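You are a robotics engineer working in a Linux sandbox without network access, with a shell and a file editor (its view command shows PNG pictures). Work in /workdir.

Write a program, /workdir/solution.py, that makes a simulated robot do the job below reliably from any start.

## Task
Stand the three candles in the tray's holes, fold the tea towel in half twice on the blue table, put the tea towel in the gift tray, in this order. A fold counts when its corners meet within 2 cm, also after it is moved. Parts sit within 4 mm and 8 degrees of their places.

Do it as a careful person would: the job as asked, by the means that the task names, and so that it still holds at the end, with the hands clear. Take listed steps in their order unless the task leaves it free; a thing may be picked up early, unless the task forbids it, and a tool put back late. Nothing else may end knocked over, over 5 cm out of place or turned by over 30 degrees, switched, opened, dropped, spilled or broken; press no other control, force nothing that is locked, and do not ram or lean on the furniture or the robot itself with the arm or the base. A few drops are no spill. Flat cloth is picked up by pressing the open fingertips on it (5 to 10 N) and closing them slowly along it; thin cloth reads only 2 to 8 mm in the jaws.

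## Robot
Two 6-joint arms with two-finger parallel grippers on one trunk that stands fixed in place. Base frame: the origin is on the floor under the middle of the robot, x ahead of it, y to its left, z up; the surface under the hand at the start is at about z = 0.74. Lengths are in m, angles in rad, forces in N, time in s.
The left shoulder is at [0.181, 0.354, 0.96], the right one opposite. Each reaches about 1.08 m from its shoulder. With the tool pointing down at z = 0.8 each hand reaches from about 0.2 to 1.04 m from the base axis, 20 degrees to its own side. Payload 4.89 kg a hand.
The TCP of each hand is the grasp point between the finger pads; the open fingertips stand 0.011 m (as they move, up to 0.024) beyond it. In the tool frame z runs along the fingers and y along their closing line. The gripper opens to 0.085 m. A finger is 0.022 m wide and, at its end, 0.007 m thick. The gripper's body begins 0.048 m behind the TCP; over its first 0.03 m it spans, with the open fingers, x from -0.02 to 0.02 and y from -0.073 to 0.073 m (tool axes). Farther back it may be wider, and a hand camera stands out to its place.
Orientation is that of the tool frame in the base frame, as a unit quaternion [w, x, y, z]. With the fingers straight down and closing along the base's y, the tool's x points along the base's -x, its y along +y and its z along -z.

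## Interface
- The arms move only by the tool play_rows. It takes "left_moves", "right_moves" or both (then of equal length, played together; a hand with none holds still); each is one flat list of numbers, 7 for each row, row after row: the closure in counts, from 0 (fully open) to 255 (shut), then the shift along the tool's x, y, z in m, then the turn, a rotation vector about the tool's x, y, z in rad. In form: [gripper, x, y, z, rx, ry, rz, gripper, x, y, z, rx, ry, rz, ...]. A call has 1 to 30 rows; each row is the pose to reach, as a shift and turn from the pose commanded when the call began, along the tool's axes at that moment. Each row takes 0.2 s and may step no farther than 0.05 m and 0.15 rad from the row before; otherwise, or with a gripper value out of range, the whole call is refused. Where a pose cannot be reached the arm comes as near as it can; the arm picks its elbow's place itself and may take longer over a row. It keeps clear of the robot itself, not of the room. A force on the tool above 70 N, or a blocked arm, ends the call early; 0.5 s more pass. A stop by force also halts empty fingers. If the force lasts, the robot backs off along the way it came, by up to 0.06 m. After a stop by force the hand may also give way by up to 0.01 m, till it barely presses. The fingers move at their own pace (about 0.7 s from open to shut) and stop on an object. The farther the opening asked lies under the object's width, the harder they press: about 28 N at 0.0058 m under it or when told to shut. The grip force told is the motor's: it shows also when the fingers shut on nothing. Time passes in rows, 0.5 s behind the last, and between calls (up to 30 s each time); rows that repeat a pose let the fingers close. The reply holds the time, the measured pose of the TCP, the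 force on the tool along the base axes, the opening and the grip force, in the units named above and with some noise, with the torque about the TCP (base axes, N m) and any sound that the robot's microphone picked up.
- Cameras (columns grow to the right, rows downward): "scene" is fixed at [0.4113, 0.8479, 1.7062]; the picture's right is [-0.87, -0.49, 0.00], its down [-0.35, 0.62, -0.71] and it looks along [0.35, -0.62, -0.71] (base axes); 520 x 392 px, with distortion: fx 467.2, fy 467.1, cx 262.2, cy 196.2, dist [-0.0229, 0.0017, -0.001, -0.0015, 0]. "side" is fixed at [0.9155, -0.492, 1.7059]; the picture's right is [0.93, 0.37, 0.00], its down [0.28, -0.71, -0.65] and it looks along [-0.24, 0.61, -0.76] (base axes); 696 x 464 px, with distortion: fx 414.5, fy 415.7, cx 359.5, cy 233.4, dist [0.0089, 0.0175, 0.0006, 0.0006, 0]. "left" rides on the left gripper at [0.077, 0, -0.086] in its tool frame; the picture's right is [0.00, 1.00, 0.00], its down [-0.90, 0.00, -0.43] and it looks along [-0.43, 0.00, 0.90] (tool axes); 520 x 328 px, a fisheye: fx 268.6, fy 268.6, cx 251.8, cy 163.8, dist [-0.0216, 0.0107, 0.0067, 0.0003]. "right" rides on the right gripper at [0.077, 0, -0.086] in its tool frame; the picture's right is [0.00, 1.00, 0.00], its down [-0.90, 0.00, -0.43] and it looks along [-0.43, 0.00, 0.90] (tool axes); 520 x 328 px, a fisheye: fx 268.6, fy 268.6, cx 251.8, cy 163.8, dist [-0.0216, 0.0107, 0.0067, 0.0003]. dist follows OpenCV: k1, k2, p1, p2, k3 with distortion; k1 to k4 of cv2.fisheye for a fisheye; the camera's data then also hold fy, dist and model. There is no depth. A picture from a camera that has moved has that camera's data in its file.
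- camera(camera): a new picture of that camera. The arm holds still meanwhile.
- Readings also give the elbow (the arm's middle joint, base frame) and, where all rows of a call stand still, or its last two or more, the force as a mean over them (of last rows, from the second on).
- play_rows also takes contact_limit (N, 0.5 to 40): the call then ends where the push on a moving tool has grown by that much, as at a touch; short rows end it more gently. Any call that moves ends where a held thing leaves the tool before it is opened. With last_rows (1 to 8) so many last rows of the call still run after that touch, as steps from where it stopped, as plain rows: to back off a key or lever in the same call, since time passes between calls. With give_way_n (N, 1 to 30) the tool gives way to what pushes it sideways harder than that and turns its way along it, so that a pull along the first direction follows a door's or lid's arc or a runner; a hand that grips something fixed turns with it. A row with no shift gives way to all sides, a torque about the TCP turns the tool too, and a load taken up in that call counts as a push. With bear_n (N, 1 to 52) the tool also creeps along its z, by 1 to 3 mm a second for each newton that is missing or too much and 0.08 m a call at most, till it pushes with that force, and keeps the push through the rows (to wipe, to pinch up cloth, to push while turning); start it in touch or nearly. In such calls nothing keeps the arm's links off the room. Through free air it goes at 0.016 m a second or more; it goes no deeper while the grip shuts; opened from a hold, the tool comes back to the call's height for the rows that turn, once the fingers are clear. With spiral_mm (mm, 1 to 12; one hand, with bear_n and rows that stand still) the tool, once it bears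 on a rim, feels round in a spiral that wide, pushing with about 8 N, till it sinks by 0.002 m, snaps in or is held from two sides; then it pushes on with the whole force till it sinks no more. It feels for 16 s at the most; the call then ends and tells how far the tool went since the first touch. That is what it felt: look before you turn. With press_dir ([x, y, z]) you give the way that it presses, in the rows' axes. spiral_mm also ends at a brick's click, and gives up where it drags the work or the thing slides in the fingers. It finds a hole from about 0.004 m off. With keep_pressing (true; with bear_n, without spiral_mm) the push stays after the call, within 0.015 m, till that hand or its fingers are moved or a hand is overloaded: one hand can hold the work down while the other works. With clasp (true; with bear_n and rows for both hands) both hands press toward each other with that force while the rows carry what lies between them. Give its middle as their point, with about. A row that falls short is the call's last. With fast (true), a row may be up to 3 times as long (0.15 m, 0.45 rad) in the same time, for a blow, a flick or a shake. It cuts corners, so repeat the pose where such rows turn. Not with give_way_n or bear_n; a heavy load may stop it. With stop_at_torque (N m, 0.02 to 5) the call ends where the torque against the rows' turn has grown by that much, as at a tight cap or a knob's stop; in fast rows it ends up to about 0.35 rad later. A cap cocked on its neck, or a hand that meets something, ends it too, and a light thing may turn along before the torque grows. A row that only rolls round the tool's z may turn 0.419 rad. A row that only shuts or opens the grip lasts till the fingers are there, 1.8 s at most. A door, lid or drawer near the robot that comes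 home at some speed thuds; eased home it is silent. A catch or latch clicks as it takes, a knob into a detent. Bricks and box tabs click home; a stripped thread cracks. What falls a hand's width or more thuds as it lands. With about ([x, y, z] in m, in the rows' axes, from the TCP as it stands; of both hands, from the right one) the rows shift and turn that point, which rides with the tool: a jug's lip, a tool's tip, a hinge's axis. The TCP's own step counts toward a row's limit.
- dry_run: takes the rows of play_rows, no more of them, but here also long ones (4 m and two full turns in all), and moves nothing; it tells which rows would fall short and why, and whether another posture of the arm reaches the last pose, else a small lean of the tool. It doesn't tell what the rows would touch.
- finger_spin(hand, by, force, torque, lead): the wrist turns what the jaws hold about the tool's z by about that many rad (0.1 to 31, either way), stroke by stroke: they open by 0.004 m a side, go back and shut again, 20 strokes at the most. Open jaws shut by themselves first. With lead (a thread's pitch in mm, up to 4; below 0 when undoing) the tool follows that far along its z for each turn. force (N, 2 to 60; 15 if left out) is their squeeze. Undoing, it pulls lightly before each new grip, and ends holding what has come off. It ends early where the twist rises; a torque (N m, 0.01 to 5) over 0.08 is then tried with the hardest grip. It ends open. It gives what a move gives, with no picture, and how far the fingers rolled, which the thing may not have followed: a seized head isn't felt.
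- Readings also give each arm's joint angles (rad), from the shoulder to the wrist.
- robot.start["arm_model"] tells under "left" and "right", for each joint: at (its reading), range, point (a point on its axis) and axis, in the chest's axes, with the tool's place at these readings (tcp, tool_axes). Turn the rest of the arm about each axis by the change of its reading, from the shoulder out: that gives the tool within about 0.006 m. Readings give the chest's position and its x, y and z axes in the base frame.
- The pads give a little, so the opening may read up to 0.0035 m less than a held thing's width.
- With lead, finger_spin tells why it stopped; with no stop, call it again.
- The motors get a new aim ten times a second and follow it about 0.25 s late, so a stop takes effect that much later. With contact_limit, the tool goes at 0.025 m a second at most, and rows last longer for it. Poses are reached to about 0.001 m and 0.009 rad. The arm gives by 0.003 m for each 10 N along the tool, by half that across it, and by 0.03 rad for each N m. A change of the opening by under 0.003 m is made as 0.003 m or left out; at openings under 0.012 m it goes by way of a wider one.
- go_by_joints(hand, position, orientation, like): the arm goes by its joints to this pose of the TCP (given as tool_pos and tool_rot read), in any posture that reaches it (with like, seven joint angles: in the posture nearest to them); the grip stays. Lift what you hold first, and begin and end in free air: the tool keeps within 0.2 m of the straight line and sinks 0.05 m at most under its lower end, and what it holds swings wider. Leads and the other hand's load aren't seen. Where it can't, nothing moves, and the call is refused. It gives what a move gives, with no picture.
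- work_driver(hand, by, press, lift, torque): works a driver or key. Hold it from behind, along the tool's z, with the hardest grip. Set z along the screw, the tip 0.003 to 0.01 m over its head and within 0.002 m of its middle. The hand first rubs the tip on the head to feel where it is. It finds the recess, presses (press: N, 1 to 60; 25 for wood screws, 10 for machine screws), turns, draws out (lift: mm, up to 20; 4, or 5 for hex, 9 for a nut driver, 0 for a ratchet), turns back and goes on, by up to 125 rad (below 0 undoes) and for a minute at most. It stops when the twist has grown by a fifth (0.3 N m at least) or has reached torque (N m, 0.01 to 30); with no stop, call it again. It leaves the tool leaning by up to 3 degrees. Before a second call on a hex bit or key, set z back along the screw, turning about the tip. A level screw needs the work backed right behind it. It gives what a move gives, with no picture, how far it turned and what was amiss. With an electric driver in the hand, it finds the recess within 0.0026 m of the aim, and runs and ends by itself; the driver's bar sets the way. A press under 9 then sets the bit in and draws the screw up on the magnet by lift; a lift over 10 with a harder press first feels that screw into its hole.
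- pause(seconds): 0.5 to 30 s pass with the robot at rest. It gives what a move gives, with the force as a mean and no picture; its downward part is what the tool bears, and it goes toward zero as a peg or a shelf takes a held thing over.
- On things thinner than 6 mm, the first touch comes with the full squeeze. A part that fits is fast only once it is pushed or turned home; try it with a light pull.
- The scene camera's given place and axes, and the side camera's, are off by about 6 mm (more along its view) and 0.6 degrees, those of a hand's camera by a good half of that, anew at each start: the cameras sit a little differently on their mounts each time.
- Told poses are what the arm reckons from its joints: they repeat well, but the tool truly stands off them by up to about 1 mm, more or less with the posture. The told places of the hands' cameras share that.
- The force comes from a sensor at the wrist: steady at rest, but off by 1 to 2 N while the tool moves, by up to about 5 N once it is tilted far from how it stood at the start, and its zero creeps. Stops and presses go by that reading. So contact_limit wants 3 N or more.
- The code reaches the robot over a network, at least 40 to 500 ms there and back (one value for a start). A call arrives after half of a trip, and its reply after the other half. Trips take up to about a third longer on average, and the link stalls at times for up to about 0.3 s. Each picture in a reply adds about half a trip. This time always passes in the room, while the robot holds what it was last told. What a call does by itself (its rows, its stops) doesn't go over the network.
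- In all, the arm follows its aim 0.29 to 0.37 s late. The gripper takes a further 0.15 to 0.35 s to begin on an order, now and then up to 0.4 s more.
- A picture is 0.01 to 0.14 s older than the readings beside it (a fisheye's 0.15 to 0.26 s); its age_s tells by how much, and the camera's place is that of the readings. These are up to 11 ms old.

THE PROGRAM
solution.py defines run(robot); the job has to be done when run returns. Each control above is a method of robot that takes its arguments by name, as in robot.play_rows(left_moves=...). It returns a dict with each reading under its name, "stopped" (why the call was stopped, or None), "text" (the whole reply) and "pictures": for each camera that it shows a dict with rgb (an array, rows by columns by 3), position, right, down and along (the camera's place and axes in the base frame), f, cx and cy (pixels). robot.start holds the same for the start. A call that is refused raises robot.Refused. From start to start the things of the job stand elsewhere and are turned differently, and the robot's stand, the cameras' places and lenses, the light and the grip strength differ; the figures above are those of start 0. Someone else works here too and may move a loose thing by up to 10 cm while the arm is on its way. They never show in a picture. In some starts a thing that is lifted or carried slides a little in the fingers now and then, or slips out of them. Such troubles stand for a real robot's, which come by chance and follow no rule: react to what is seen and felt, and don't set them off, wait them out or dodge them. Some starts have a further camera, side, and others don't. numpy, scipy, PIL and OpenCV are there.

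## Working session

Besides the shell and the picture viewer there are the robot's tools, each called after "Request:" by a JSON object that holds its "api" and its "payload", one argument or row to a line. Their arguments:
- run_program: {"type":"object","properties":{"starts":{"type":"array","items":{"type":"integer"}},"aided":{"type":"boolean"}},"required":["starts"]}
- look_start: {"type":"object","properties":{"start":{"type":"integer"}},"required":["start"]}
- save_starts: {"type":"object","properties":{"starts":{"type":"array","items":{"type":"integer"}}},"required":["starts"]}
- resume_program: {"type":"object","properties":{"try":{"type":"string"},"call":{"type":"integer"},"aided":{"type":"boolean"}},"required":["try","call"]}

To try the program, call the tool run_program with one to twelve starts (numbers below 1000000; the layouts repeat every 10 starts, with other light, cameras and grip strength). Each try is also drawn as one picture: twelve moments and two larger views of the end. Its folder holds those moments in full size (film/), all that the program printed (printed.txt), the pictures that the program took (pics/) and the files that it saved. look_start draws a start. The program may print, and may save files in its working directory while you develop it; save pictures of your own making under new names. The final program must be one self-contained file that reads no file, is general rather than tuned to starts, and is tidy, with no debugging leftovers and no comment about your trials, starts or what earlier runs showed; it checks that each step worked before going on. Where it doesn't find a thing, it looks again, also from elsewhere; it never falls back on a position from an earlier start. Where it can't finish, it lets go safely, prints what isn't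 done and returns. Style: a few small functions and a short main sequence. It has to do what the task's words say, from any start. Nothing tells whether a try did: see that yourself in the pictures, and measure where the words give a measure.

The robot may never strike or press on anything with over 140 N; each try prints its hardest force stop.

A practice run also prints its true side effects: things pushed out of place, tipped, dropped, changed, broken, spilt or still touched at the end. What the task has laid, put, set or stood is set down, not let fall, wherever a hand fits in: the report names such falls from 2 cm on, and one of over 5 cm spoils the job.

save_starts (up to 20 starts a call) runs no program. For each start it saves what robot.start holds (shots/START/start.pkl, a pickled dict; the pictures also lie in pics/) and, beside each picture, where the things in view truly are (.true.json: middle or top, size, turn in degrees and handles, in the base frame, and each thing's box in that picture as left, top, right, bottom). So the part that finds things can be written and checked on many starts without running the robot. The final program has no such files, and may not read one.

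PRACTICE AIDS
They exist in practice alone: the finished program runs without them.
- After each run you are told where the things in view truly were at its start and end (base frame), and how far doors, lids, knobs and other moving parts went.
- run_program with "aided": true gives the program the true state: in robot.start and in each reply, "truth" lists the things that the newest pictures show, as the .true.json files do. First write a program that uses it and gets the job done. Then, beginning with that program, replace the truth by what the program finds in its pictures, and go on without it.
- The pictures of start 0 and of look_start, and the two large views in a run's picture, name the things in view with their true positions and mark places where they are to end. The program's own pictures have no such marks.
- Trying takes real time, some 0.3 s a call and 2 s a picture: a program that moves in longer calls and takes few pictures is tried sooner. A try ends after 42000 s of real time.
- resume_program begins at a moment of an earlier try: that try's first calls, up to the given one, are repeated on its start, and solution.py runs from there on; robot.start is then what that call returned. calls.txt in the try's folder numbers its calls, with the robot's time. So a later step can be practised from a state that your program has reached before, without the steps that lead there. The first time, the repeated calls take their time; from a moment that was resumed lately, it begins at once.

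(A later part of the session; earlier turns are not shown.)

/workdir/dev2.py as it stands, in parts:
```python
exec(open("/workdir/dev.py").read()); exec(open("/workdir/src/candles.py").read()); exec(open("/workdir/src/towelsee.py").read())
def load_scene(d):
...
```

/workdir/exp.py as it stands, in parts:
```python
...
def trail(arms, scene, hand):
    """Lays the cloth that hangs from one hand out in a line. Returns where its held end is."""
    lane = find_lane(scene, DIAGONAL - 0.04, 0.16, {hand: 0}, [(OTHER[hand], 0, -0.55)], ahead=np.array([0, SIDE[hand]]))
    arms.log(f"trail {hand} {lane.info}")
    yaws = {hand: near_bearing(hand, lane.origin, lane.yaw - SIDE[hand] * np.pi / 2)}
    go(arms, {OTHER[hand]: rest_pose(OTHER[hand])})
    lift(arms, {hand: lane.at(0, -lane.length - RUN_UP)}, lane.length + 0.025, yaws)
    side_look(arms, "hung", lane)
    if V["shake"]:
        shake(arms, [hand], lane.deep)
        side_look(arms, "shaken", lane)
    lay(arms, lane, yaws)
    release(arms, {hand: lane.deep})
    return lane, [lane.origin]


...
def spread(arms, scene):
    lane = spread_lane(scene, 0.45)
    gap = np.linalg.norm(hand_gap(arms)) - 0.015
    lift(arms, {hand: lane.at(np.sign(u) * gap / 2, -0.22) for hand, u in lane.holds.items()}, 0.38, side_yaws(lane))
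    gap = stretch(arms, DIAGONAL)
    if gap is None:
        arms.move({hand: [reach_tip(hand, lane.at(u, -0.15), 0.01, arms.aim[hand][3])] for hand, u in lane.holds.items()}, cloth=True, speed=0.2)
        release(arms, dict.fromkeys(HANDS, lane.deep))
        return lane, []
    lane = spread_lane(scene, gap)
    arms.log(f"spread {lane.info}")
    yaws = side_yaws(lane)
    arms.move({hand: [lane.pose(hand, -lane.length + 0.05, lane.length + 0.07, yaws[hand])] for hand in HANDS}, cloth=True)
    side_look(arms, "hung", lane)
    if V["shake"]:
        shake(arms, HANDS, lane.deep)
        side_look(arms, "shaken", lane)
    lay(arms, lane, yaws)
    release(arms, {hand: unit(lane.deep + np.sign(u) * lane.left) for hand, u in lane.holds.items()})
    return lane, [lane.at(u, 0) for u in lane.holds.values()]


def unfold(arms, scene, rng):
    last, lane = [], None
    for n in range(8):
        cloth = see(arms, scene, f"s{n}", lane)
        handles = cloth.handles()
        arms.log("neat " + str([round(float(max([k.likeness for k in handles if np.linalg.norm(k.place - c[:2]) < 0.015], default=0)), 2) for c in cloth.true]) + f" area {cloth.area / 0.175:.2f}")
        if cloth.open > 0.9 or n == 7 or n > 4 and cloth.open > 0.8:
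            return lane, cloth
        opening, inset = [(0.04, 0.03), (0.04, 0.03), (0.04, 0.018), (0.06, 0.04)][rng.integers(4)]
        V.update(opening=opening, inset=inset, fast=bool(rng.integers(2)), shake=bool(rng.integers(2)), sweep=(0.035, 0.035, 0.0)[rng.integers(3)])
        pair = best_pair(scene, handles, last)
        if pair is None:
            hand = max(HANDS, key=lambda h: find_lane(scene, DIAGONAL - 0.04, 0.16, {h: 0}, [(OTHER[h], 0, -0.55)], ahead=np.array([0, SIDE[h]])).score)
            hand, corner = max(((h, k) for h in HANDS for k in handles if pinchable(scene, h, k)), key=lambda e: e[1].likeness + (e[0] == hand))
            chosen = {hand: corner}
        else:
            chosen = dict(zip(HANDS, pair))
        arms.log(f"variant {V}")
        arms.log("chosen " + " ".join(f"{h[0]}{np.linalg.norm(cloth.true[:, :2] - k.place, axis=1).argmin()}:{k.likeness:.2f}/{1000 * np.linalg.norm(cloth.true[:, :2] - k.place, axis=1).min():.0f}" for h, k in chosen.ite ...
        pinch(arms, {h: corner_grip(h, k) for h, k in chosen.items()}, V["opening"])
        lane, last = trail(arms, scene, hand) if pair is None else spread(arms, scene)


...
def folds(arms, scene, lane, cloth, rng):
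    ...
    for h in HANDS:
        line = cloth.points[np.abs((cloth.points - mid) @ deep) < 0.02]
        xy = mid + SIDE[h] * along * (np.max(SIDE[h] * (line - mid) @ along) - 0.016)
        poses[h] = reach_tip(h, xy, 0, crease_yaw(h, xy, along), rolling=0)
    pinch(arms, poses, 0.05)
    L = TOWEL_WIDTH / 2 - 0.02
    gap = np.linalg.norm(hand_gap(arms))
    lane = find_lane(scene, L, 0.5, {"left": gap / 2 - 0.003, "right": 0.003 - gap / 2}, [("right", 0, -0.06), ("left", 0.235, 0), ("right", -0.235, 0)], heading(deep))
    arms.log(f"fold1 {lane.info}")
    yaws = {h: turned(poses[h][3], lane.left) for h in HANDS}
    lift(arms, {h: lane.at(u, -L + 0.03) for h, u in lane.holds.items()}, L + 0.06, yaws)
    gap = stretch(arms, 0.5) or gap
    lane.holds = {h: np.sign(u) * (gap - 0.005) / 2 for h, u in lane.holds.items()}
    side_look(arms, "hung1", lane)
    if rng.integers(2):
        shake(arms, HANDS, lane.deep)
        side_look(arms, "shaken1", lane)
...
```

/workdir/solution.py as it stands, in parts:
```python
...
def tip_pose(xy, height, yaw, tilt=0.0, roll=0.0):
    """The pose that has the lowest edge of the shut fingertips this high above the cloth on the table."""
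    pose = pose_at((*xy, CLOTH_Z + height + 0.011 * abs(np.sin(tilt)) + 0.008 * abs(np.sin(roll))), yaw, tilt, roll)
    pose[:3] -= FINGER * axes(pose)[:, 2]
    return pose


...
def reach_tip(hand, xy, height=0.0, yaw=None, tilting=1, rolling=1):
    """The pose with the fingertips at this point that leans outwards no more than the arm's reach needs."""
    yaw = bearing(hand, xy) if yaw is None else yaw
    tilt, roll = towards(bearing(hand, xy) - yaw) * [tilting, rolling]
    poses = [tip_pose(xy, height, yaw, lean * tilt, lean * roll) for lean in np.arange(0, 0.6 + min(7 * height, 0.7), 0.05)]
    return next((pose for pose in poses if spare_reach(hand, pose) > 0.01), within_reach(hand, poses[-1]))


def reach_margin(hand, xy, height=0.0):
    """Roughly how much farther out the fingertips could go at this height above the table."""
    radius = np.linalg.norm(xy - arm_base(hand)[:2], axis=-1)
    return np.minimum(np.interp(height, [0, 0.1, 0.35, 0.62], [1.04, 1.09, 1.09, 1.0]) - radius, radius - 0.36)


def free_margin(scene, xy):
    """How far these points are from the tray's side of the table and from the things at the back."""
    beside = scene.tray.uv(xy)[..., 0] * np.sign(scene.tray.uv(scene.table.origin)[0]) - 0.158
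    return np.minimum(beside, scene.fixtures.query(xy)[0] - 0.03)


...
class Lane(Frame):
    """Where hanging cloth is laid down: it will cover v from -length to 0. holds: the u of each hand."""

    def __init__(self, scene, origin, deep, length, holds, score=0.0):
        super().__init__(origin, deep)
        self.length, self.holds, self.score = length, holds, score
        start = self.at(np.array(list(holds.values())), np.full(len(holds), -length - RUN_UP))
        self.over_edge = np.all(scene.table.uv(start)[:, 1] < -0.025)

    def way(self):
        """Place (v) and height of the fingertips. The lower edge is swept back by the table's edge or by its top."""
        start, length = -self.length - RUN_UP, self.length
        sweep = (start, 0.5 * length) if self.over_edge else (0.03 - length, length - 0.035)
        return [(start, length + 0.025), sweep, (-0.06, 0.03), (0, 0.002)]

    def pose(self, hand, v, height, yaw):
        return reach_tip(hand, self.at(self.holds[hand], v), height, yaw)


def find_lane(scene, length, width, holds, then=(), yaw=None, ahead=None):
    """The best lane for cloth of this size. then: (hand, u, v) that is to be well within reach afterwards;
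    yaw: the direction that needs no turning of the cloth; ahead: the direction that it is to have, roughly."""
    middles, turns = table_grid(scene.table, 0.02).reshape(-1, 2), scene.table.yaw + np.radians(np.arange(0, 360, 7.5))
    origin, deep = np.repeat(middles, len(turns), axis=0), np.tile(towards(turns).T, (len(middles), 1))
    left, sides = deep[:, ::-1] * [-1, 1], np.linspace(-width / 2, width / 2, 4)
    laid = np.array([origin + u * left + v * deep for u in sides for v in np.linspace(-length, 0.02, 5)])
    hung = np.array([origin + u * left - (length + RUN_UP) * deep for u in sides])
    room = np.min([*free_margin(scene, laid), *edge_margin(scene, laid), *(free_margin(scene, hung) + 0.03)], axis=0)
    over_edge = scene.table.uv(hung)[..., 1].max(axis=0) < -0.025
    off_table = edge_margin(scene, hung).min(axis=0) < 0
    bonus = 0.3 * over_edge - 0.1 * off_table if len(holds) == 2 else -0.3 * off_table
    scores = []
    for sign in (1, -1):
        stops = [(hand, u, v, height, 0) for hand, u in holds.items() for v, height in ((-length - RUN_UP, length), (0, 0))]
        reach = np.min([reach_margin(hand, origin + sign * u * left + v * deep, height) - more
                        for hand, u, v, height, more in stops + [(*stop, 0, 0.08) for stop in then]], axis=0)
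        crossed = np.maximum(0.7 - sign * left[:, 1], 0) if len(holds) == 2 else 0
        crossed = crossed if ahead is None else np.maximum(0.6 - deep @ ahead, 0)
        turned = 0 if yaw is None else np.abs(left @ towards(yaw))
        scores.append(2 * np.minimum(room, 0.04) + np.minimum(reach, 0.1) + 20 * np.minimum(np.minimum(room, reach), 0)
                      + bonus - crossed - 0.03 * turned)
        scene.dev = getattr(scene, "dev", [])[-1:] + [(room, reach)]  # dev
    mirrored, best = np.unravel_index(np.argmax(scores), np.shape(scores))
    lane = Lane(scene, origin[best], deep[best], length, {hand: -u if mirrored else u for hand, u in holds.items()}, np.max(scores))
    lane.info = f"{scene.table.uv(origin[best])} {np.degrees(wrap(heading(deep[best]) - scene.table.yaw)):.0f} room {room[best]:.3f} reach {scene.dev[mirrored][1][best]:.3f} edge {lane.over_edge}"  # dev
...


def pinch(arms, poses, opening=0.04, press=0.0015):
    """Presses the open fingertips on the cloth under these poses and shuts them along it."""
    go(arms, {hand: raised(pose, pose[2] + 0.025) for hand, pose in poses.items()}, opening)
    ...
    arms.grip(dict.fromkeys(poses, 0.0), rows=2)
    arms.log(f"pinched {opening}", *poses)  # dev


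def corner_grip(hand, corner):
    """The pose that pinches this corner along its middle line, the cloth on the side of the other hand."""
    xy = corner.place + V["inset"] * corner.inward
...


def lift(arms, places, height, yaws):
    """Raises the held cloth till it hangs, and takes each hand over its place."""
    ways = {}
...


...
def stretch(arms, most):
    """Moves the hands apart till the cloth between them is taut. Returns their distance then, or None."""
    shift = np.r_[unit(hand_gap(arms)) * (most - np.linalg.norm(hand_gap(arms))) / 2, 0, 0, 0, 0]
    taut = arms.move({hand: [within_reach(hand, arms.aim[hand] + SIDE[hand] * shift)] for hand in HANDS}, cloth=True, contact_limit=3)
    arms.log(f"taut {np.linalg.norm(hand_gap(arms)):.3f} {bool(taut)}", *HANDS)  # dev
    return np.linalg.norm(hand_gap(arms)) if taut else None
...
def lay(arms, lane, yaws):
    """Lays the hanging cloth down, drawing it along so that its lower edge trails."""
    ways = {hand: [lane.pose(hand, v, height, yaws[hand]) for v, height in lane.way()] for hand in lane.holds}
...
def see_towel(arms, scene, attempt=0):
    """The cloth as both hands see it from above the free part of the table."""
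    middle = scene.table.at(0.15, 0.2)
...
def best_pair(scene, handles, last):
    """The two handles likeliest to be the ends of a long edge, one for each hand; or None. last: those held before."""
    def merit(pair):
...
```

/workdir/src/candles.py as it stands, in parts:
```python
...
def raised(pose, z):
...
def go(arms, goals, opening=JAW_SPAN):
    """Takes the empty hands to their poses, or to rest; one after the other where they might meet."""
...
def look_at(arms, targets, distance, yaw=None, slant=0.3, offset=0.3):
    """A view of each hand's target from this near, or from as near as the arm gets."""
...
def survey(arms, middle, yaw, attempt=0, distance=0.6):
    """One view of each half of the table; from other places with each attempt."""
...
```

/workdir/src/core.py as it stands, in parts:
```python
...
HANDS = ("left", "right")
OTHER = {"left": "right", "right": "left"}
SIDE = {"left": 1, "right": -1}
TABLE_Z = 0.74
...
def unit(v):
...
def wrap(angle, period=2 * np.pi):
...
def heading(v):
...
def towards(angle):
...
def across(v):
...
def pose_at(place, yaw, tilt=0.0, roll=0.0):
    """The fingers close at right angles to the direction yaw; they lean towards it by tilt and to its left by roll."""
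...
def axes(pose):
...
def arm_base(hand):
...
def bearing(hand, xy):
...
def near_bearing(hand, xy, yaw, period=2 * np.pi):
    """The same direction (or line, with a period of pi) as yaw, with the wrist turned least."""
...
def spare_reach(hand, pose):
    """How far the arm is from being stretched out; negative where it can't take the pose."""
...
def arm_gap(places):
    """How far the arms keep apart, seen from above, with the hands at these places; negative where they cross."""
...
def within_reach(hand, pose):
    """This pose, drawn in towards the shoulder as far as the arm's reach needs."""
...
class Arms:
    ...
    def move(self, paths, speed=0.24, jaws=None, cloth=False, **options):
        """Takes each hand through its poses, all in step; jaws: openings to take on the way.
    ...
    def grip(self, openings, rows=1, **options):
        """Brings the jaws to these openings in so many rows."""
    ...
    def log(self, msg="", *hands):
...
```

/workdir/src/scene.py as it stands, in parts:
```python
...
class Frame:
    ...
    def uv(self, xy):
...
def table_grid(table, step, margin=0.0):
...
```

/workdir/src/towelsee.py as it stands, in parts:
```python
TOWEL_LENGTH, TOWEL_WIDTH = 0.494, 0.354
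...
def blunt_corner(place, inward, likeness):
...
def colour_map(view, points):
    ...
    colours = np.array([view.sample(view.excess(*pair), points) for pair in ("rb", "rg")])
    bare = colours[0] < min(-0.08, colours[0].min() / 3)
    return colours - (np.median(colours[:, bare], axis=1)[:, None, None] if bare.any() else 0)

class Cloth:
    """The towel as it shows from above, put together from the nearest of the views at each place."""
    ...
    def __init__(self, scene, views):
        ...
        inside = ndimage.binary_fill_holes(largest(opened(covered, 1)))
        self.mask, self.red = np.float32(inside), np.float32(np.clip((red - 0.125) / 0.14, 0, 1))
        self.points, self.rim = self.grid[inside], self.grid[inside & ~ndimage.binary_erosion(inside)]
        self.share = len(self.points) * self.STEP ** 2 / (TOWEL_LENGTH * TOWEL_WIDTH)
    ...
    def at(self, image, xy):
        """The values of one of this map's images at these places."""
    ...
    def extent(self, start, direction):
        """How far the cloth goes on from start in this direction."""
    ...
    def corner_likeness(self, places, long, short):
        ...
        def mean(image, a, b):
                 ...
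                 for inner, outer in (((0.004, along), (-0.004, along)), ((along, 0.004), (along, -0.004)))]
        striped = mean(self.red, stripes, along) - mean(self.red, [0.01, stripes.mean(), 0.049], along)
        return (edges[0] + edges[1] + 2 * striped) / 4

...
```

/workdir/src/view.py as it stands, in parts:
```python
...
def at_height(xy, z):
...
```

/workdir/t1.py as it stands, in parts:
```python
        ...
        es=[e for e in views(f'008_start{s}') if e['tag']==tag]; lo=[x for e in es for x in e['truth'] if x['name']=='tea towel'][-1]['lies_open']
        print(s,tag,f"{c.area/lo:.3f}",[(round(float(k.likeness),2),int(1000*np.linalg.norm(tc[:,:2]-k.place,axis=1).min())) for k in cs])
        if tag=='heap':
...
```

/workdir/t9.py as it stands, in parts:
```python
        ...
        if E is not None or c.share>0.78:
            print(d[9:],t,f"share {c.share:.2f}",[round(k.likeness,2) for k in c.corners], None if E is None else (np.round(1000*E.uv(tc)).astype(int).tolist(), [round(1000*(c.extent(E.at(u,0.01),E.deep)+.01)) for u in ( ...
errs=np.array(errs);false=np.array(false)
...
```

```bash
cd /workdir && python3 - <<'E'
s=open('src/towelsee.py').read()
s=s.replace("    bare = colours[0] < min(-0.08, colours[0].min() / 3)\n","    bare = colours[0] < -0.08\n")
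s=s.replace("        self.mask, self.red = np.float32(inside), np.float32(np.clip((red - 0.125) / 0.14, 0, 1))\n","        white = np.median(red[inside]) if inside.any() else 0\n        self.mask, self.red = np.float32(inside), np.float32(np.clip((red - white) / 0.14, 0, 1))\n")
open('src/towelsee.py','w').write(s)
s=open('t9.py').read().replace("round(k.likeness,2)","round(float(k.likeness),2)"); open('t9.py','w').write(s)
E
python3 t9.py '010_*' 's|fold1' | cut -c1-220
```

```text
50 s4 share 0.66 [0.97, 0.83, 0.75] ([[-2, -17], [-236, 353], [-242, -1], [243, -1]], [352, 351, 312, 234, 160, 107, 94]) 0.2s
52 s5 share 0.86 [0.98, 0.78] ([[190, 159], [-217, 322], [-244, 1], [244, 2]], [333, 350, 339, 312, 279, 252, 242]) 0.2s
52 fold1 share 0.53 [0.95, 0.87, 0.76] ([[-240, 187], [251, 170], [242, 178], [-251, 157]], [192, 192, 193, 189, 185, 180, 178]) 0.2s
53 s7 share 0.86 [0.98, 0.91, 0.75] ([[-220, 350], [216, 241], [251, 3], [-243, 1]], [345, 343, 318, 302, 281, 276, 259]) 0.2s
54 s7 share 0.62 [0.79, 0.76, 0.74] ([[-253, 38], [209, 126], [227, 152], [-121, 176]], [97, 207, 245, 249, 223, 189, 171]) 0.2s
55 s3 share 0.87 [0.97, 0.72] None 0.2s
57 s3 share 0.87 [0.84, 0.78, 0.73] ([[245, 2], [-243, 3], [-223, 274], [194, 271]], [314, 320, 312, 311, 316, 275, 216]) 0.2s
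57 s6 share 0.73 [0.92, 0.82, 0.8, 0.75] ([[241, 140], [-243, 182], [-246, 2], [249, 1]], [265, 265, 259, 248, 240, 239, 236]) 0.2s
59 s4 share 0.39 [0.85, 0.78, 0.77, 0.71, 0.71] ([[-235, 121], [246, 71], [28, 151], [-199, 218]], [132, 216, 185, 113, 119, 80, 75]) 0.2s
60 s6 share 0.76 [0.98, 0.73] ([[243, -4], [-244, -2], [-239, 181], [226, 237]], [235, 254, 253, 258, 263, 279, 206]) 0.2s
60 s7 share 0.88 [0.97, 0.93, 0.92] ([[227, 317], [-226, 259], [-244, -5], [248, 0]], [292, 292, 291, 301, 306, 333, 300]) 0.2s
62 s3 share 0.75 [0.95, 0.91, 0.8] ([[232, 353], [-146, 75], [-245, 1], [247, 2]], [172, 186, 222, 261, 301, 348, 351]) 0.2s
62 s4 share 0.86 [0.92, 0.84, 0.82] ([[248, 3], [-245, 1], [-242, 278], [225, 279]], [299, 299, 298, 300, 302, 300, 302]) 0.2s
88 [0.0037 0.0074] [0.7343 0.8363 0.968 ] 36 [0.9667 0.9485 0.9276 0.9187 0.9044 0.8968 0.8732 0.8554 0.8468 0.8292
 0.8241 0.8029 0.7913 0.7844 0.7732 0.7676 0.7627 0.76   0.7593 0.7592]
```

```bash
cd /workdir && python3 t7.py '010_*' 's|fold1' 0.72 1.1 4 120 150
```

```text
9
```

View /workdir/pics/m.png

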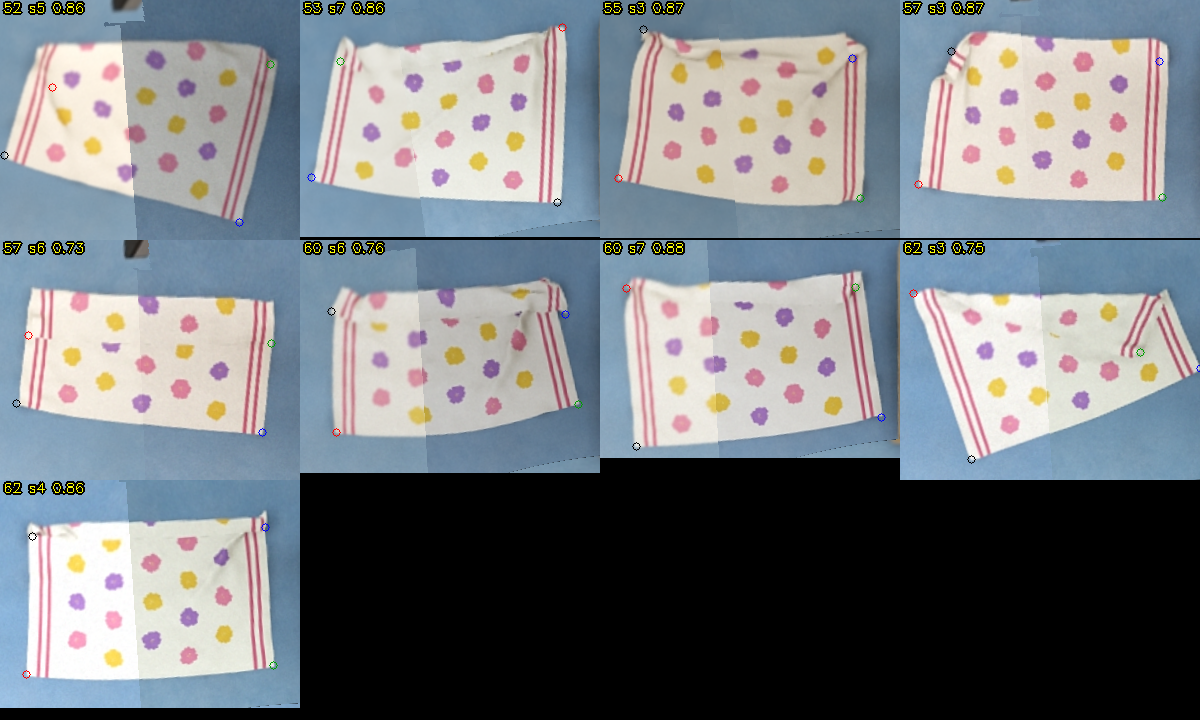

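```bash
cd /workdir && python3 - <<'E'
s=open('src/towelsee.py').read()
s=s.replace("""        striped = mean(self.red, stripes, along) - mean(self.red, [0.01, stripes.mean(), 0.049], along)
""","""        gaps = np.array([0.01, stripes.mean(), 0.049])
        striped = np.max([mean(self.red, stripes + off, along) - mean(self.red, gaps + off, along)
                          for off in (-0.002, 0, 0.002)], axis=0)
""")
open('src/towelsee.py','w').write(s)
E
python3 t9.py '010_*' 's|fold1' | cut -c1-60
cat > src/towel.py <<'E'


FINGER = 0.0245  # the shut fingertips beyond the grasp point
CLOTH_Z = TABLE_Z + 0.001
DIAGONAL = np.hypot(TOWEL_LENGTH, TOWEL_WIDTH)
RUN_UP = 0.1  # how much farther than its length the cloth is drawn while it is laid


def tip_pose(xy, height, yaw, tilt=0.0, roll=0.0):
    """The pose that has the lowest edge of the shut fingertips this high above the cloth on the table."""
    pose = pose_at((*xy, CLOTH_Z + height + 0.011 * abs(np.sin(tilt)) + 0.008 * abs(np.sin(roll))), yaw, tilt, roll)
    pose[:3] -= FINGER * axes(pose)[:, 2]
    return pose


def fingertips(pose):
    return (pose[:3] + FINGER * axes(pose)[:, 2])[:2]


def reach_tip(hand, xy, height=0.0, yaw=None, rolling=1):
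    """The pose with the fingertips at this point that leans outwards no more than the arm's reach needs."""
    yaw = bearing(hand, xy) if yaw is None else yaw
    tilt, roll = towards(bearing(hand, xy) - yaw) * [1, rolling]
    for lean in np.arange(0, 0.6 + min(7 * height, 0.7), 0.05):
        pose = tip_pose(xy, height, yaw, lean * tilt, lean * roll)
        if spare_reach(hand, pose) > 0.01:
            break
    return within_reach(hand, pose)


def reach_margin(hand, xy, height=0.0):
    """Roughly how much farther out the fingertips could go at this height above the table."""
    radius = np.linalg.norm(xy - arm_base(hand)[:2], axis=-1)
    return np.minimum(np.interp(height, [0, 0.1, 0.35, 0.62], [1.04, 1.09, 1.09, 1.0]) - radius, radius - 0.36)


def free_margin(scene, xy):
    """How far these points are from the tray's side of the table and from the things at the back."""
    beside = scene.tray.uv(xy)[..., 0] * np.sign(scene.tray.uv(scene.table.origin)[0]) - 0.158
    return np.minimum(beside, scene.fixtures.query(xy, distance_upper_bound=0.08)[0] - 0.03)


def edge_margin(scene, xy):
    u, v = np.moveaxis(scene.table.uv(xy), -1, 0)
    return np.minimum(scene.table.length / 2 - np.abs(u), np.minimum(v, scene.table.depth - v)) - 0.012


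class Lane(Frame):
    """Where hanging cloth is laid down: it will cover v from -length to 0. holds: the u of each hand."""

    def __init__(self, scene, origin, deep, length, holds, score):
        super().__init__(origin, deep)
        self.length, self.holds, self.score = length, holds, score
        self.over_edge = all(scene.table.uv(self.at(u, -length - RUN_UP))[1] < -0.025 for u in holds.values())

    def way(self, rest):
        """Place (v) and height of the fingertips. The lower edge is swept back by the table's edge or by its top."""
        start, length = -self.length - RUN_UP, self.length
        sweep = (start, 0.5 * length) if self.over_edge else (0.03 - length, length - 0.035)
        return [(start, length + 0.025), sweep, (-0.06, 0.03), (0, rest)]


def find_lane(scene, length, width, holds, then=(), yaw=None, ahead=None):
    """The best lane for cloth of this size. then: (hand, u, v) that is to be well within reach afterwards;
    yaw: the line along which it needs no turning of the cloth; ahead: the direction that it is to have, roughly."""
    middles, turns = table_grid(scene.table, 0.02).reshape(-1, 2), scene.table.yaw + np.radians(np.arange(0, 360, 7.5))
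    middles = middles[free_margin(scene, middles) > 0]
    origin, deep = np.repeat(middles, len(turns), axis=0), np.tile(towards(turns).T, (len(middles), 1))
    left, sides, start = deep[:, ::-1] * [-1, 1], np.linspace(-width / 2, width / 2, 4), -length - RUN_UP
    laid = np.array([origin + u * left + v * deep for u in sides for v in np.linspace(-length, 0.02, 5)])
    hung = np.array([origin + u * left + start * deep for u in sides])
    room = np.min([*free_margin(scene, laid), *edge_margin(scene, laid), *(free_margin(scene, hung) + 0.03)], axis=0)
    over_edge, off_table = scene.table.uv(hung)[..., 1].max(axis=0) < -0.025, edge_margin(scene, hung).min(axis=0) < 0
    merit = 2 * np.minimum(room, 0.04) + (0.3 * over_edge - 0.1 * off_table if len(holds) == 2 else -0.3 * off_table)
    merit -= 0 if yaw is None else 0.03 * np.abs(left @ towards(yaw))
    merit -= 0 if ahead is None else np.maximum(0.6 - deep @ ahead, 0)
    scores = []
    for sign in (1, -1):
        ends = [{hand: origin + sign * u * left + v * deep for hand, u in holds.items()} for v in (start, 0)]
        reach = np.min([reach_margin(hand, places[hand], height) for places, height in zip(ends, (length, 0)) for hand in holds]
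                       + [reach_margin(hand, origin + sign * u * left + v * deep) - 0.08 for hand, u, v in then], axis=0)
        apart = np.min([arm_gap(places) for places in ends], axis=0) - 0.2 if len(holds) == 2 else 1
        scores.append(merit + np.minimum(reach, 0.1) + 0.5 * np.minimum(apart, 0.1)
                      + 20 * np.minimum(np.minimum(room, reach), np.minimum(apart, 0)))
        scene.dev = getattr(scene, "dev", [])[-1:] + [(room, reach, apart + 0 * room)]  # dev
    mirrored, best = np.unravel_index(np.argmax(scores), np.shape(scores))
    lane = Lane(scene, origin[best], deep[best], length, {hand: -u if mirrored else u for hand, u in holds.items()}, np.max(scores))
    lane.info = f"{np.round(scene.table.uv(origin[best]), 2)} {np.degrees(wrap(heading(deep[best]) - scene.table.yaw)):.0f} room {room[best]:.3f} reach {scene.dev[mirrored][1][best]:.3f} apart {scene.dev[mirrored][2][best]:.2f} edge {lane.over_edge}"  # dev
    return lane


def pinch(arms, poses, opening):
    """Presses the open fingertips on the cloth under these poses and shuts them along it."""
    go(arms, {hand: raised(pose, pose[2] + 0.025) for hand, pose in poses.items()}, opening)
    for hand, pose in poses.items():
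        arms.move({hand: [raised(pose, pose[2] - 0.014)]}, contact_limit=4)
    arms.move({hand: [raised(arms.aim[hand], arms.aim[hand][2] - 0.0015)] for hand in poses})
    arms.grip(dict.fromkeys(poses, 0.0), rows=3)
    arms.log(f"pinched {opening}", *poses)  # dev


def lift(arms, places, height, yaws):
    """Raises the held cloth till it hangs, and takes each hand over its place."""
    ways = {}
    for hand, there in places.items():
        start = arms.aim[hand]
        here = fingertips(start)
        ways[hand] = [within_reach(hand, raised(start, start[2] + 0.03))] + [
            reach_tip(hand, here + share * (there - here), rise * height, start[3] + share * (yaws[hand] - start[3]))
            for share, rise in ((0.1, 0.5), (0.4, 1), (0.7, 1), (1, 1))]
    arms.move(ways, cloth=True)
    arms.log("lifted", *places)  # dev


def hand_gap(arms):
    return fingertips(arms.pose("left")) - fingertips(arms.pose("right"))


def stretch(arms, most):
    """Moves the hands apart till the cloth between them is taut. Returns their distance then, or None."""
    shift = np.r_[unit(hand_gap(arms)) * (most - np.linalg.norm(hand_gap(arms))) / 2, 0, 0, 0, 0]
    ends = {hand: [within_reach(hand, arms.aim[hand] + SIDE[hand] * shift)] for hand in HANDS}
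    taut = arms.move(ends, cloth=True, contact_limit=3)
    arms.log(f"taut {np.linalg.norm(hand_gap(arms)):.3f} {bool(taut)}", *HANDS)  # dev
    return np.linalg.norm(hand_gap(arms)) if taut else None


def lay(arms, lane, yaws, rest=0.002):
    """Lays the hanging cloth down, drawing it along so that its lower edge trails."""
    arms.move({hand: [reach_tip(hand, lane.at(u, v), height, yaws[hand]) for v, height in lane.way(rest)]
               for hand, u in lane.holds.items()}, speed=0.2, cloth=True)
    arms.log("laid", *lane.holds)  # dev


def release(arms, strokes, opening):
    """Opens the fingers and draws each hand off by its stroke, which lays the pinched fold flat."""
    arms.grip(dict.fromkeys(strokes, opening))
    arms.move({hand: [within_reach(hand, arms.aim[hand] + np.r_[stroke, rise, 0, 0, 0]) for rise in (0.002, 0.06)]
               for hand, stroke in strokes.items()}, speed=0.12)


def see_towel(arms, scene, attempt=0):
    """The cloth as both hands see it from above the free part of the table."""
    middle = scene.table.at(0.15, 0.2)
    return Cloth(scene, survey(arms, middle, (scene.table.yaw + heading(middle)) / 2, attempt, 0.56))


def see_closer(arms, scene, cloth, places):
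    """The same cloth, with each hand's place seen from near by."""
    targets = {hand: at_height(xy, TABLE_Z) for hand, xy in places.items()}
    return Cloth(scene, cloth.views + look_at(arms, targets, 0.36, slant=0.15, offset=0.2))


CORNER_INSET, CORNER_OPENING = 0.04, 0.06


def grip_point(corner):
    return corner.place + CORNER_INSET * corner.inward


def pinchable(scene, hand, corner):
    xy = grip_point(corner)
    return reach_margin(hand, xy) > 0 and edge_margin(scene, xy) > 0.015 and free_margin(scene, xy) > -0.02


def corner_grip(hand, corner):
    """The pose that pinches this corner along its middle line, the cloth on the side of the other hand."""
    xy = grip_point(corner)
    turn = np.clip(wrap(heading(corner.inward) + SIDE[hand] * np.pi / 2 - bearing(hand, xy)), -2.6, 2.6)
    for share in (1, 0.75, 0.5, 0.25, 0):
        askew = wrap(turn, np.pi) * (1 - share)
        pose = reach_tip(hand, xy, 0, bearing(hand, xy) + np.clip(turn - askew, -2.6, 2.6), rolling=0)
        if np.linalg.norm(fingertips(pose) - xy) < 0.001:
            return pose
    return reach_tip(hand, xy)


def best_pair(scene, handles, last):
    """The two handles likeliest to be the ends of a long edge, one for each hand; or None. last: those held before."""
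    def merit(pair):
        length = np.linalg.norm(pair["left"].place - pair["right"].place)
        again = sum(any(np.linalg.norm(corner.place - place) < 0.09 for place in last) for corner in pair.values())
        return (sum(corner.likeness for corner in pair.values()) + 0.7 * np.exp(-((length - TOWEL_LENGTH) / 0.06) ** 2)
                + 2 * min(length, 0.45) - 0.15 * again ** 3)

    choices = [[handle for handle in handles if pinchable(scene, hand, handle)] for hand in HANDS]
    pairs = [dict(zip(HANDS, pair)) for pair in itertools.product(*choices)]
    apart = [pair for pair in pairs if arm_gap({hand: grip_point(corner) for hand, corner in pair.items()}) > 0.24]
    return max(apart, key=merit, default=None)


def trail_lane(scene, hand):
    return find_lane(scene, DIAGONAL - 0.04, 0.16, {hand: 0}, [(OTHER[hand], 0, -0.55)], ahead=np.array([0, SIDE[hand]]))


def trail(arms, scene, hand):
    """Lays the cloth that hangs from one hand out in a line. Returns where its held end is."""
    lane = trail_lane(scene, hand)
    arms.log(f"trail {hand} {lane.info}")  # dev
    yaws = {hand: near_bearing(hand, lane.origin, lane.yaw - SIDE[hand] * np.pi / 2)}
    lift(arms, {hand: lane.at(0, -lane.length - RUN_UP)}, lane.length + 0.025, yaws)
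    lay(arms, lane, yaws)
    release(arms, {hand: 0.035 * lane.deep}, 0.04)
    return [lane.origin]


def spread_lane(scene, gap):
    """The lane for cloth that hangs from two points this far apart: a diagonal, a long edge or a short one."""
    length = 0.3 if gap > 0.5 else 0.33 if gap > 0.33 else 0.47
    return find_lane(scene, length, gap + 0.09, {hand: SIDE[hand] * (gap - 0.008) / 2 for hand in HANDS},
                     [(hand, SIDE[hand] * min(gap, 0.45) / 2, -length) for hand in HANDS])


def side_yaws(lane):
    return dict.fromkeys(HANDS, heading(-across(lane.left * np.sign(lane.holds["left"]))))


def spread(arms, scene):
    """Stretches the cloth between the hands and lays it down. Returns where its held ends are."""
    lane, slack = spread_lane(scene, 0.42), np.linalg.norm(hand_gap(arms)) - 0.015
    lift(arms, {hand: lane.at(np.sign(u) * slack / 2, -0.22) for hand, u in lane.holds.items()}, 0.38, side_yaws(lane))
    if gap := stretch(arms, DIAGONAL):
        lane = spread_lane(scene, gap)
    arms.log(f"spread {lane.info}")  # dev
    yaws = side_yaws(lane)
    arms.move({hand: [reach_tip(hand, lane.at(u, 0.05 - lane.length), lane.length + 0.07, yaws[hand])]
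               for hand, u in lane.holds.items()}, cloth=True)
    lay(arms, lane, yaws)
    release(arms, {hand: 0.035 * unit(lane.deep + np.sign(u) * lane.left) for hand, u in lane.holds.items()}, 0.04)
    return [lane.at(u, 0) for u in lane.holds.values()]


def open_out(arms, scene, cloth, last):
    """One step towards a flat towel: by two corners if it can, else by one. Returns where the held points now lie."""
    handles = cloth.handles()
    grips = best_pair(scene, handles, last)
    if grips is None:
        inner = [blunt_corner(place, unit(cloth.points.mean(axis=0) - place + 1e-9), 0) for place in cloth.rim[::20]]
        choices = [(hand, handle) for hand in HANDS for handle in handles + inner if pinchable(scene, hand, handle)]
        handy = max(HANDS, key=lambda hand: trail_lane(scene, hand).score)
        grips = dict(sorted(choices, key=lambda choice: choice[1].likeness + 0.5 * (choice[0] == handy))[-1:])
    if not grips:
        return []
    arms.log("chosen " + " ".join(f"{h[0]}{np.linalg.norm(cloth.true[:, :2] - k.place, axis=1).argmin()}:{k.likeness:.2f}/{1000 * np.linalg.norm(cloth.true[:, :2] - k.place, axis=1).min():.0f}" for h, k in grips.items()))  # dev
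    pinch(arms, {hand: corner_grip(hand, corner) for hand, corner in grips.items()}, CORNER_OPENING)
    return spread(arms, scene) if len(grips) == 2 else trail(arms, scene, *grips)


def depth_at(cloth, edge, u):
    """How far the cloth reaches from its straight edge at this place."""
    return 0.02 + cloth.extent(edge.at(u, 0.02), edge.deep)


def is_flat(cloth, edge):
    return cloth.share > 0.76 and all(depth_at(cloth, edge, u) > 0.225 for u in (-0.222, 0, 0.222))


def crease_grip(hand, xy, crease):
    """The pose that pinches up a fold along this direction."""
    return reach_tip(hand, xy, 0, near_bearing(hand, xy, heading(crease), np.pi), rolling=0)


def turned(yaw, crease):
    """The yaw nearest to this one that has the held fold along the direction crease."""
    return yaw + wrap(heading(crease) - yaw, np.pi)


def end_middle(cloth, edge, sign):
    """The middle of the flat towel's short edge on this side."""
    v = 0.08 - cloth.extent(edge.at(sign * 0.21, 0.08), -edge.deep) + TOWEL_WIDTH / 2
    return edge.at(sign * (0.15 + cloth.extent(edge.at(sign * 0.15, v), sign * edge.left)), v)


def fold_lengthwise(arms, scene, cloth, edge):
    """Lifts the flat towel by the middles of its short edges and lays it down doubled."""
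    signs = max((dict(zip(HANDS, order)) for order in ((1, -1), (-1, 1))),
                key=lambda signs: arm_gap({hand: edge.at(sign * 0.23, 0.18) for hand, sign in signs.items()}))
    cloth = see_closer(arms, scene, cloth, {hand: edge.at(sign * 0.22, 0.1) for hand, sign in signs.items()})
    ends = {hand: end_middle(cloth, edge, sign) for hand, sign in signs.items()}
    crease = unit(ends["left"] - ends["right"])
    poses = {hand: crease_grip(hand, ends[hand] - SIDE[hand] * 0.016 * crease, crease) for hand in HANDS}
    arms.log(f"ends {[np.round(1000 * edge.uv(e)) for e in ends.values()]} true {np.round(1000 * edge.uv(cloth_truth(arms))).astype(int).tolist()} off {[np.round(1000 * edge.uv(fingertips(e))) for e in poses.values()]}")  # dev
    pinch(arms, poses, 0.055)
    length, slack = TOWEL_WIDTH / 2 - 0.022, np.linalg.norm(hand_gap(arms)) - 0.006
    lane = find_lane(scene, length, TOWEL_LENGTH, {hand: SIDE[hand] * slack / 2 for hand in HANDS}, [("right", 0, 0)], edge.yaw)
    arms.log(f"fold1 {lane.info}")  # dev
    yaws = {hand: turned(pose[3], lane.left) for hand, pose in poses.items()}
    lift(arms, {hand: lane.at(u, 0.03 - length) for hand, u in lane.holds.items()}, length + 0.06, yaws)
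    gap = stretch(arms, TOWEL_LENGTH + 0.01) or slack
    lane.holds = {hand: np.sign(u) * (gap - 0.005) / 2 for hand, u in lane.holds.items()}
    lay(arms, lane, yaws, 0.003)
    release(arms, dict.fromkeys(HANDS, 0.025 * lane.deep), 0.02)
    return lane
E
cat > t5.py <<'E'
exec(open('dev2.py').read()); exec(open('src/towel.py').read())
for s in range(40,50):
    sc=load_scene(f'009_start{s}')
    t=time.time()
    print(s, *[spread_lane(sc,g).info for g in (0.55,0.42,0.27)], sep=' | ')
    print('    ', *[(lambda l:f"{l.info} {l.score:.2f}")(trail_lane(sc,h)) for h in HANDS], find_lane(sc,0.155,0.494,{'left':0.23,'right':-0.23},[("right",0,0)]).info, f"{time.time()-t:.1f}", sep=' | ')
E
python3 t5.py | sed 's/room //g; s/reach //g; s/apart //g; s/edge //g'
```

```text
50 s4 share 0.66 [0.97, 0.87, 0.86] ([[-1, -16], [-237, 353]
52 s5 share 0.86 [0.98, 0.79, 0.71] ([[190, 159], [-217, 322
52 fold1 share 0.53 [0.95, 0.93, 0.76] ([[-240, 187], [252, 
53 s7 share 0.86 [0.98, 0.96, 0.76] ([[-220, 350], [216, 241
53 fold1 share 0.55 [0.85, 0.78, 0.77, 0.71] ([[254, 169], [
54 s7 share 0.62 [0.81, 0.78, 0.76] ([[-253, 38], [209, 128]
55 s3 share 0.87 [0.98, 0.75, 0.7] ([[243, 1], [-243, 1], [-
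57 s3 share 0.87 [0.87, 0.84, 0.73] ([[245, 2], [-243, 3], [
57 s5 share 0.34 [0.92, 0.81] ([[-242, 66], [242, 84], [216,
57 s6 share 0.73 [0.94, 0.83, 0.83, 0.79] ([[241, 140], [-24
59 s4 share 0.39 [0.85, 0.78, 0.77, 0.72, 0.72] ([[-235, 121
60 s6 share 0.76 [0.98, 0.73] ([[243, -4], [-244, -2], [-239
60 s7 share 0.88 [0.97, 0.96, 0.92] ([[227, 317], [-226, 259
62 s3 share 0.75 [0.95, 0.92, 0.8] ([[232, 353], [-146, 75],
62 s4 share 0.86 [0.92, 0.9, 0.88] ([[248, 3], [-245, 1], [-
94 [0.0034 0.0072] [0.7436 0.86   0.9749] 42 [0.9921 0.975  
 0.8313 0.8292 0.8137 0.8114 0.7915 0.7854 0.7844 0.7835 0.7
40 | [0.17 0.34] 0 0.028 0.032 0.27 True | [0.11 0.36] 0 0.018 0.012 0.19 True | [-0.03  0.46] -8 -0.041 -0.039 0.06 True
     | [0.51 0.14] 90 0.048 0.093 1.00 False 0.22 | [-0.15  0.44] -45 -0.043 -0.040 1.00 True -1.23 | [0.11 0.08] -180 0.041 0.041 0.24 False | 2.5
41 | [0.33 0.42] 60 -0.019 0.002 0.10 False | [0.37 0.38] 67 0.006 0.001 0.01 False | [0.53 0.32] 67 -0.038 -0.039 -0.03 False
     | [0.59 0.12] 90 0.027 0.005 1.00 False 0.11 | [-0.13  0.18] -83 0.015 0.007 1.00 False 0.09 | [0.25 0.18] 0 0.013 0.005 0.21 True | 3.2
42 | [0.19 0.36] 0 0.048 0.106 0.32 True | [0.11 0.38] 0 0.037 0.092 0.21 True | [0.03 0.48] 0 -0.002 -0.002 0.06 True
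     | [0.51 0.14] 90 0.048 0.124 1.00 False 0.23 | [-0.09  0.46] -52 0.027 0.005 1.00 False -0.19 | [0.11 0.2 ] 0 0.033 0.081 0.26 True | 2.2
43 | [0.17 0.34] 0 0.028 0.092 0.27 True | [0.11 0.38] 0 0.038 0.053 0.20 True | [-0.01  0.48] -8 -0.021 -0.007 0.06 True
     | [0.51 0.14] 90 0.048 0.156 1.00 False 0.23 | [-0.11  0.46] -45 -0.010 -0.015 1.00 False -0.58 | [0.09 0.2 ] 0 0.028 0.029 0.25 True | 2.4
44 | [0.18 0.34] 0 0.028 0.031 0.33 True | [0.1  0.36] 0 0.018 0.016 0.21 True | [0.04 0.42] 0 -0.062 -0.046 0.06 True
     | [0.54 0.28] 75 0.044 0.096 1.00 False 0.23 | [-0.12  0.4 ] -53 -0.021 -0.019 1.00 False -0.73 | [0.1 0.2] 0 0.028 0.003 0.26 True | 2.3
45 | [0.19 0.36] 0 0.048 0.106 0.32 True | [0.11 0.38] 0 0.037 0.092 0.21 True | [0.03 0.48] 0 -0.002 -0.002 0.06 True
     | [0.51 0.14] 90 0.048 0.124 1.00 False 0.23 | [-0.09  0.46] -53 0.027 0.005 1.00 False -0.19 | [0.11 0.2 ] 0 0.033 0.081 0.26 True | 2.1
46 | [0.19 0.36] 0 0.048 0.129 0.34 True | [0.13 0.38] 0 0.038 0.109 0.21 True | [0.13 0.48] 0 -0.002 -0.007 0.06 True
     | [0.57 0.22] 83 0.043 0.102 1.00 False 0.23 | [-0.09  0.42] -60 0.036 0.024 1.00 False 0.15 | [0.11 0.22] 0 0.046 0.112 0.26 True | 2.5
47 | [0.17 0.34] 0 0.028 0.094 0.34 True | [0.13 0.38] 0 0.038 0.049 0.21 True | [0.09 0.46] 0 -0.022 -0.037 0.06 True
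     | [0.55 0.28] 75 0.044 0.112 1.00 False 0.23 | [-0.13  0.42] -60 -0.008 -0.011 1.00 False -0.21 | [0.11 0.2 ] 0 0.033 0.064 0.26 True | 2.4
48 | [0.17 0.34] 0 0.028 0.048 0.29 True | [0.11 0.38] 0 0.037 0.010 0.20 True | [-0.01  0.46] -8 -0.041 -0.033 0.06 True
     | [0.51 0.14] 90 0.048 0.117 1.00 False 0.23 | [-0.15  0.4 ] -53 -0.033 -0.023 1.00 False -0.99 | [0.09 0.18] 0 0.013 0.009 0.25 True | 2.1
49 | [0.17 0.34] 0 0.028 0.096 0.28 True | [0.13 0.38] 0 0.038 0.049 0.20 True | [-0.01  0.48] 0 -0.012 -0.019 0.06 True
     | [0.51 0.14] 90 0.048 0.161 1.00 False 0.23 | [-0.11  0.46] -45 -0.010 -0.011 1.00 False -0.50 | [0.11 0.2 ] 0 0.033 0.023 0.24 True | 2.4
```

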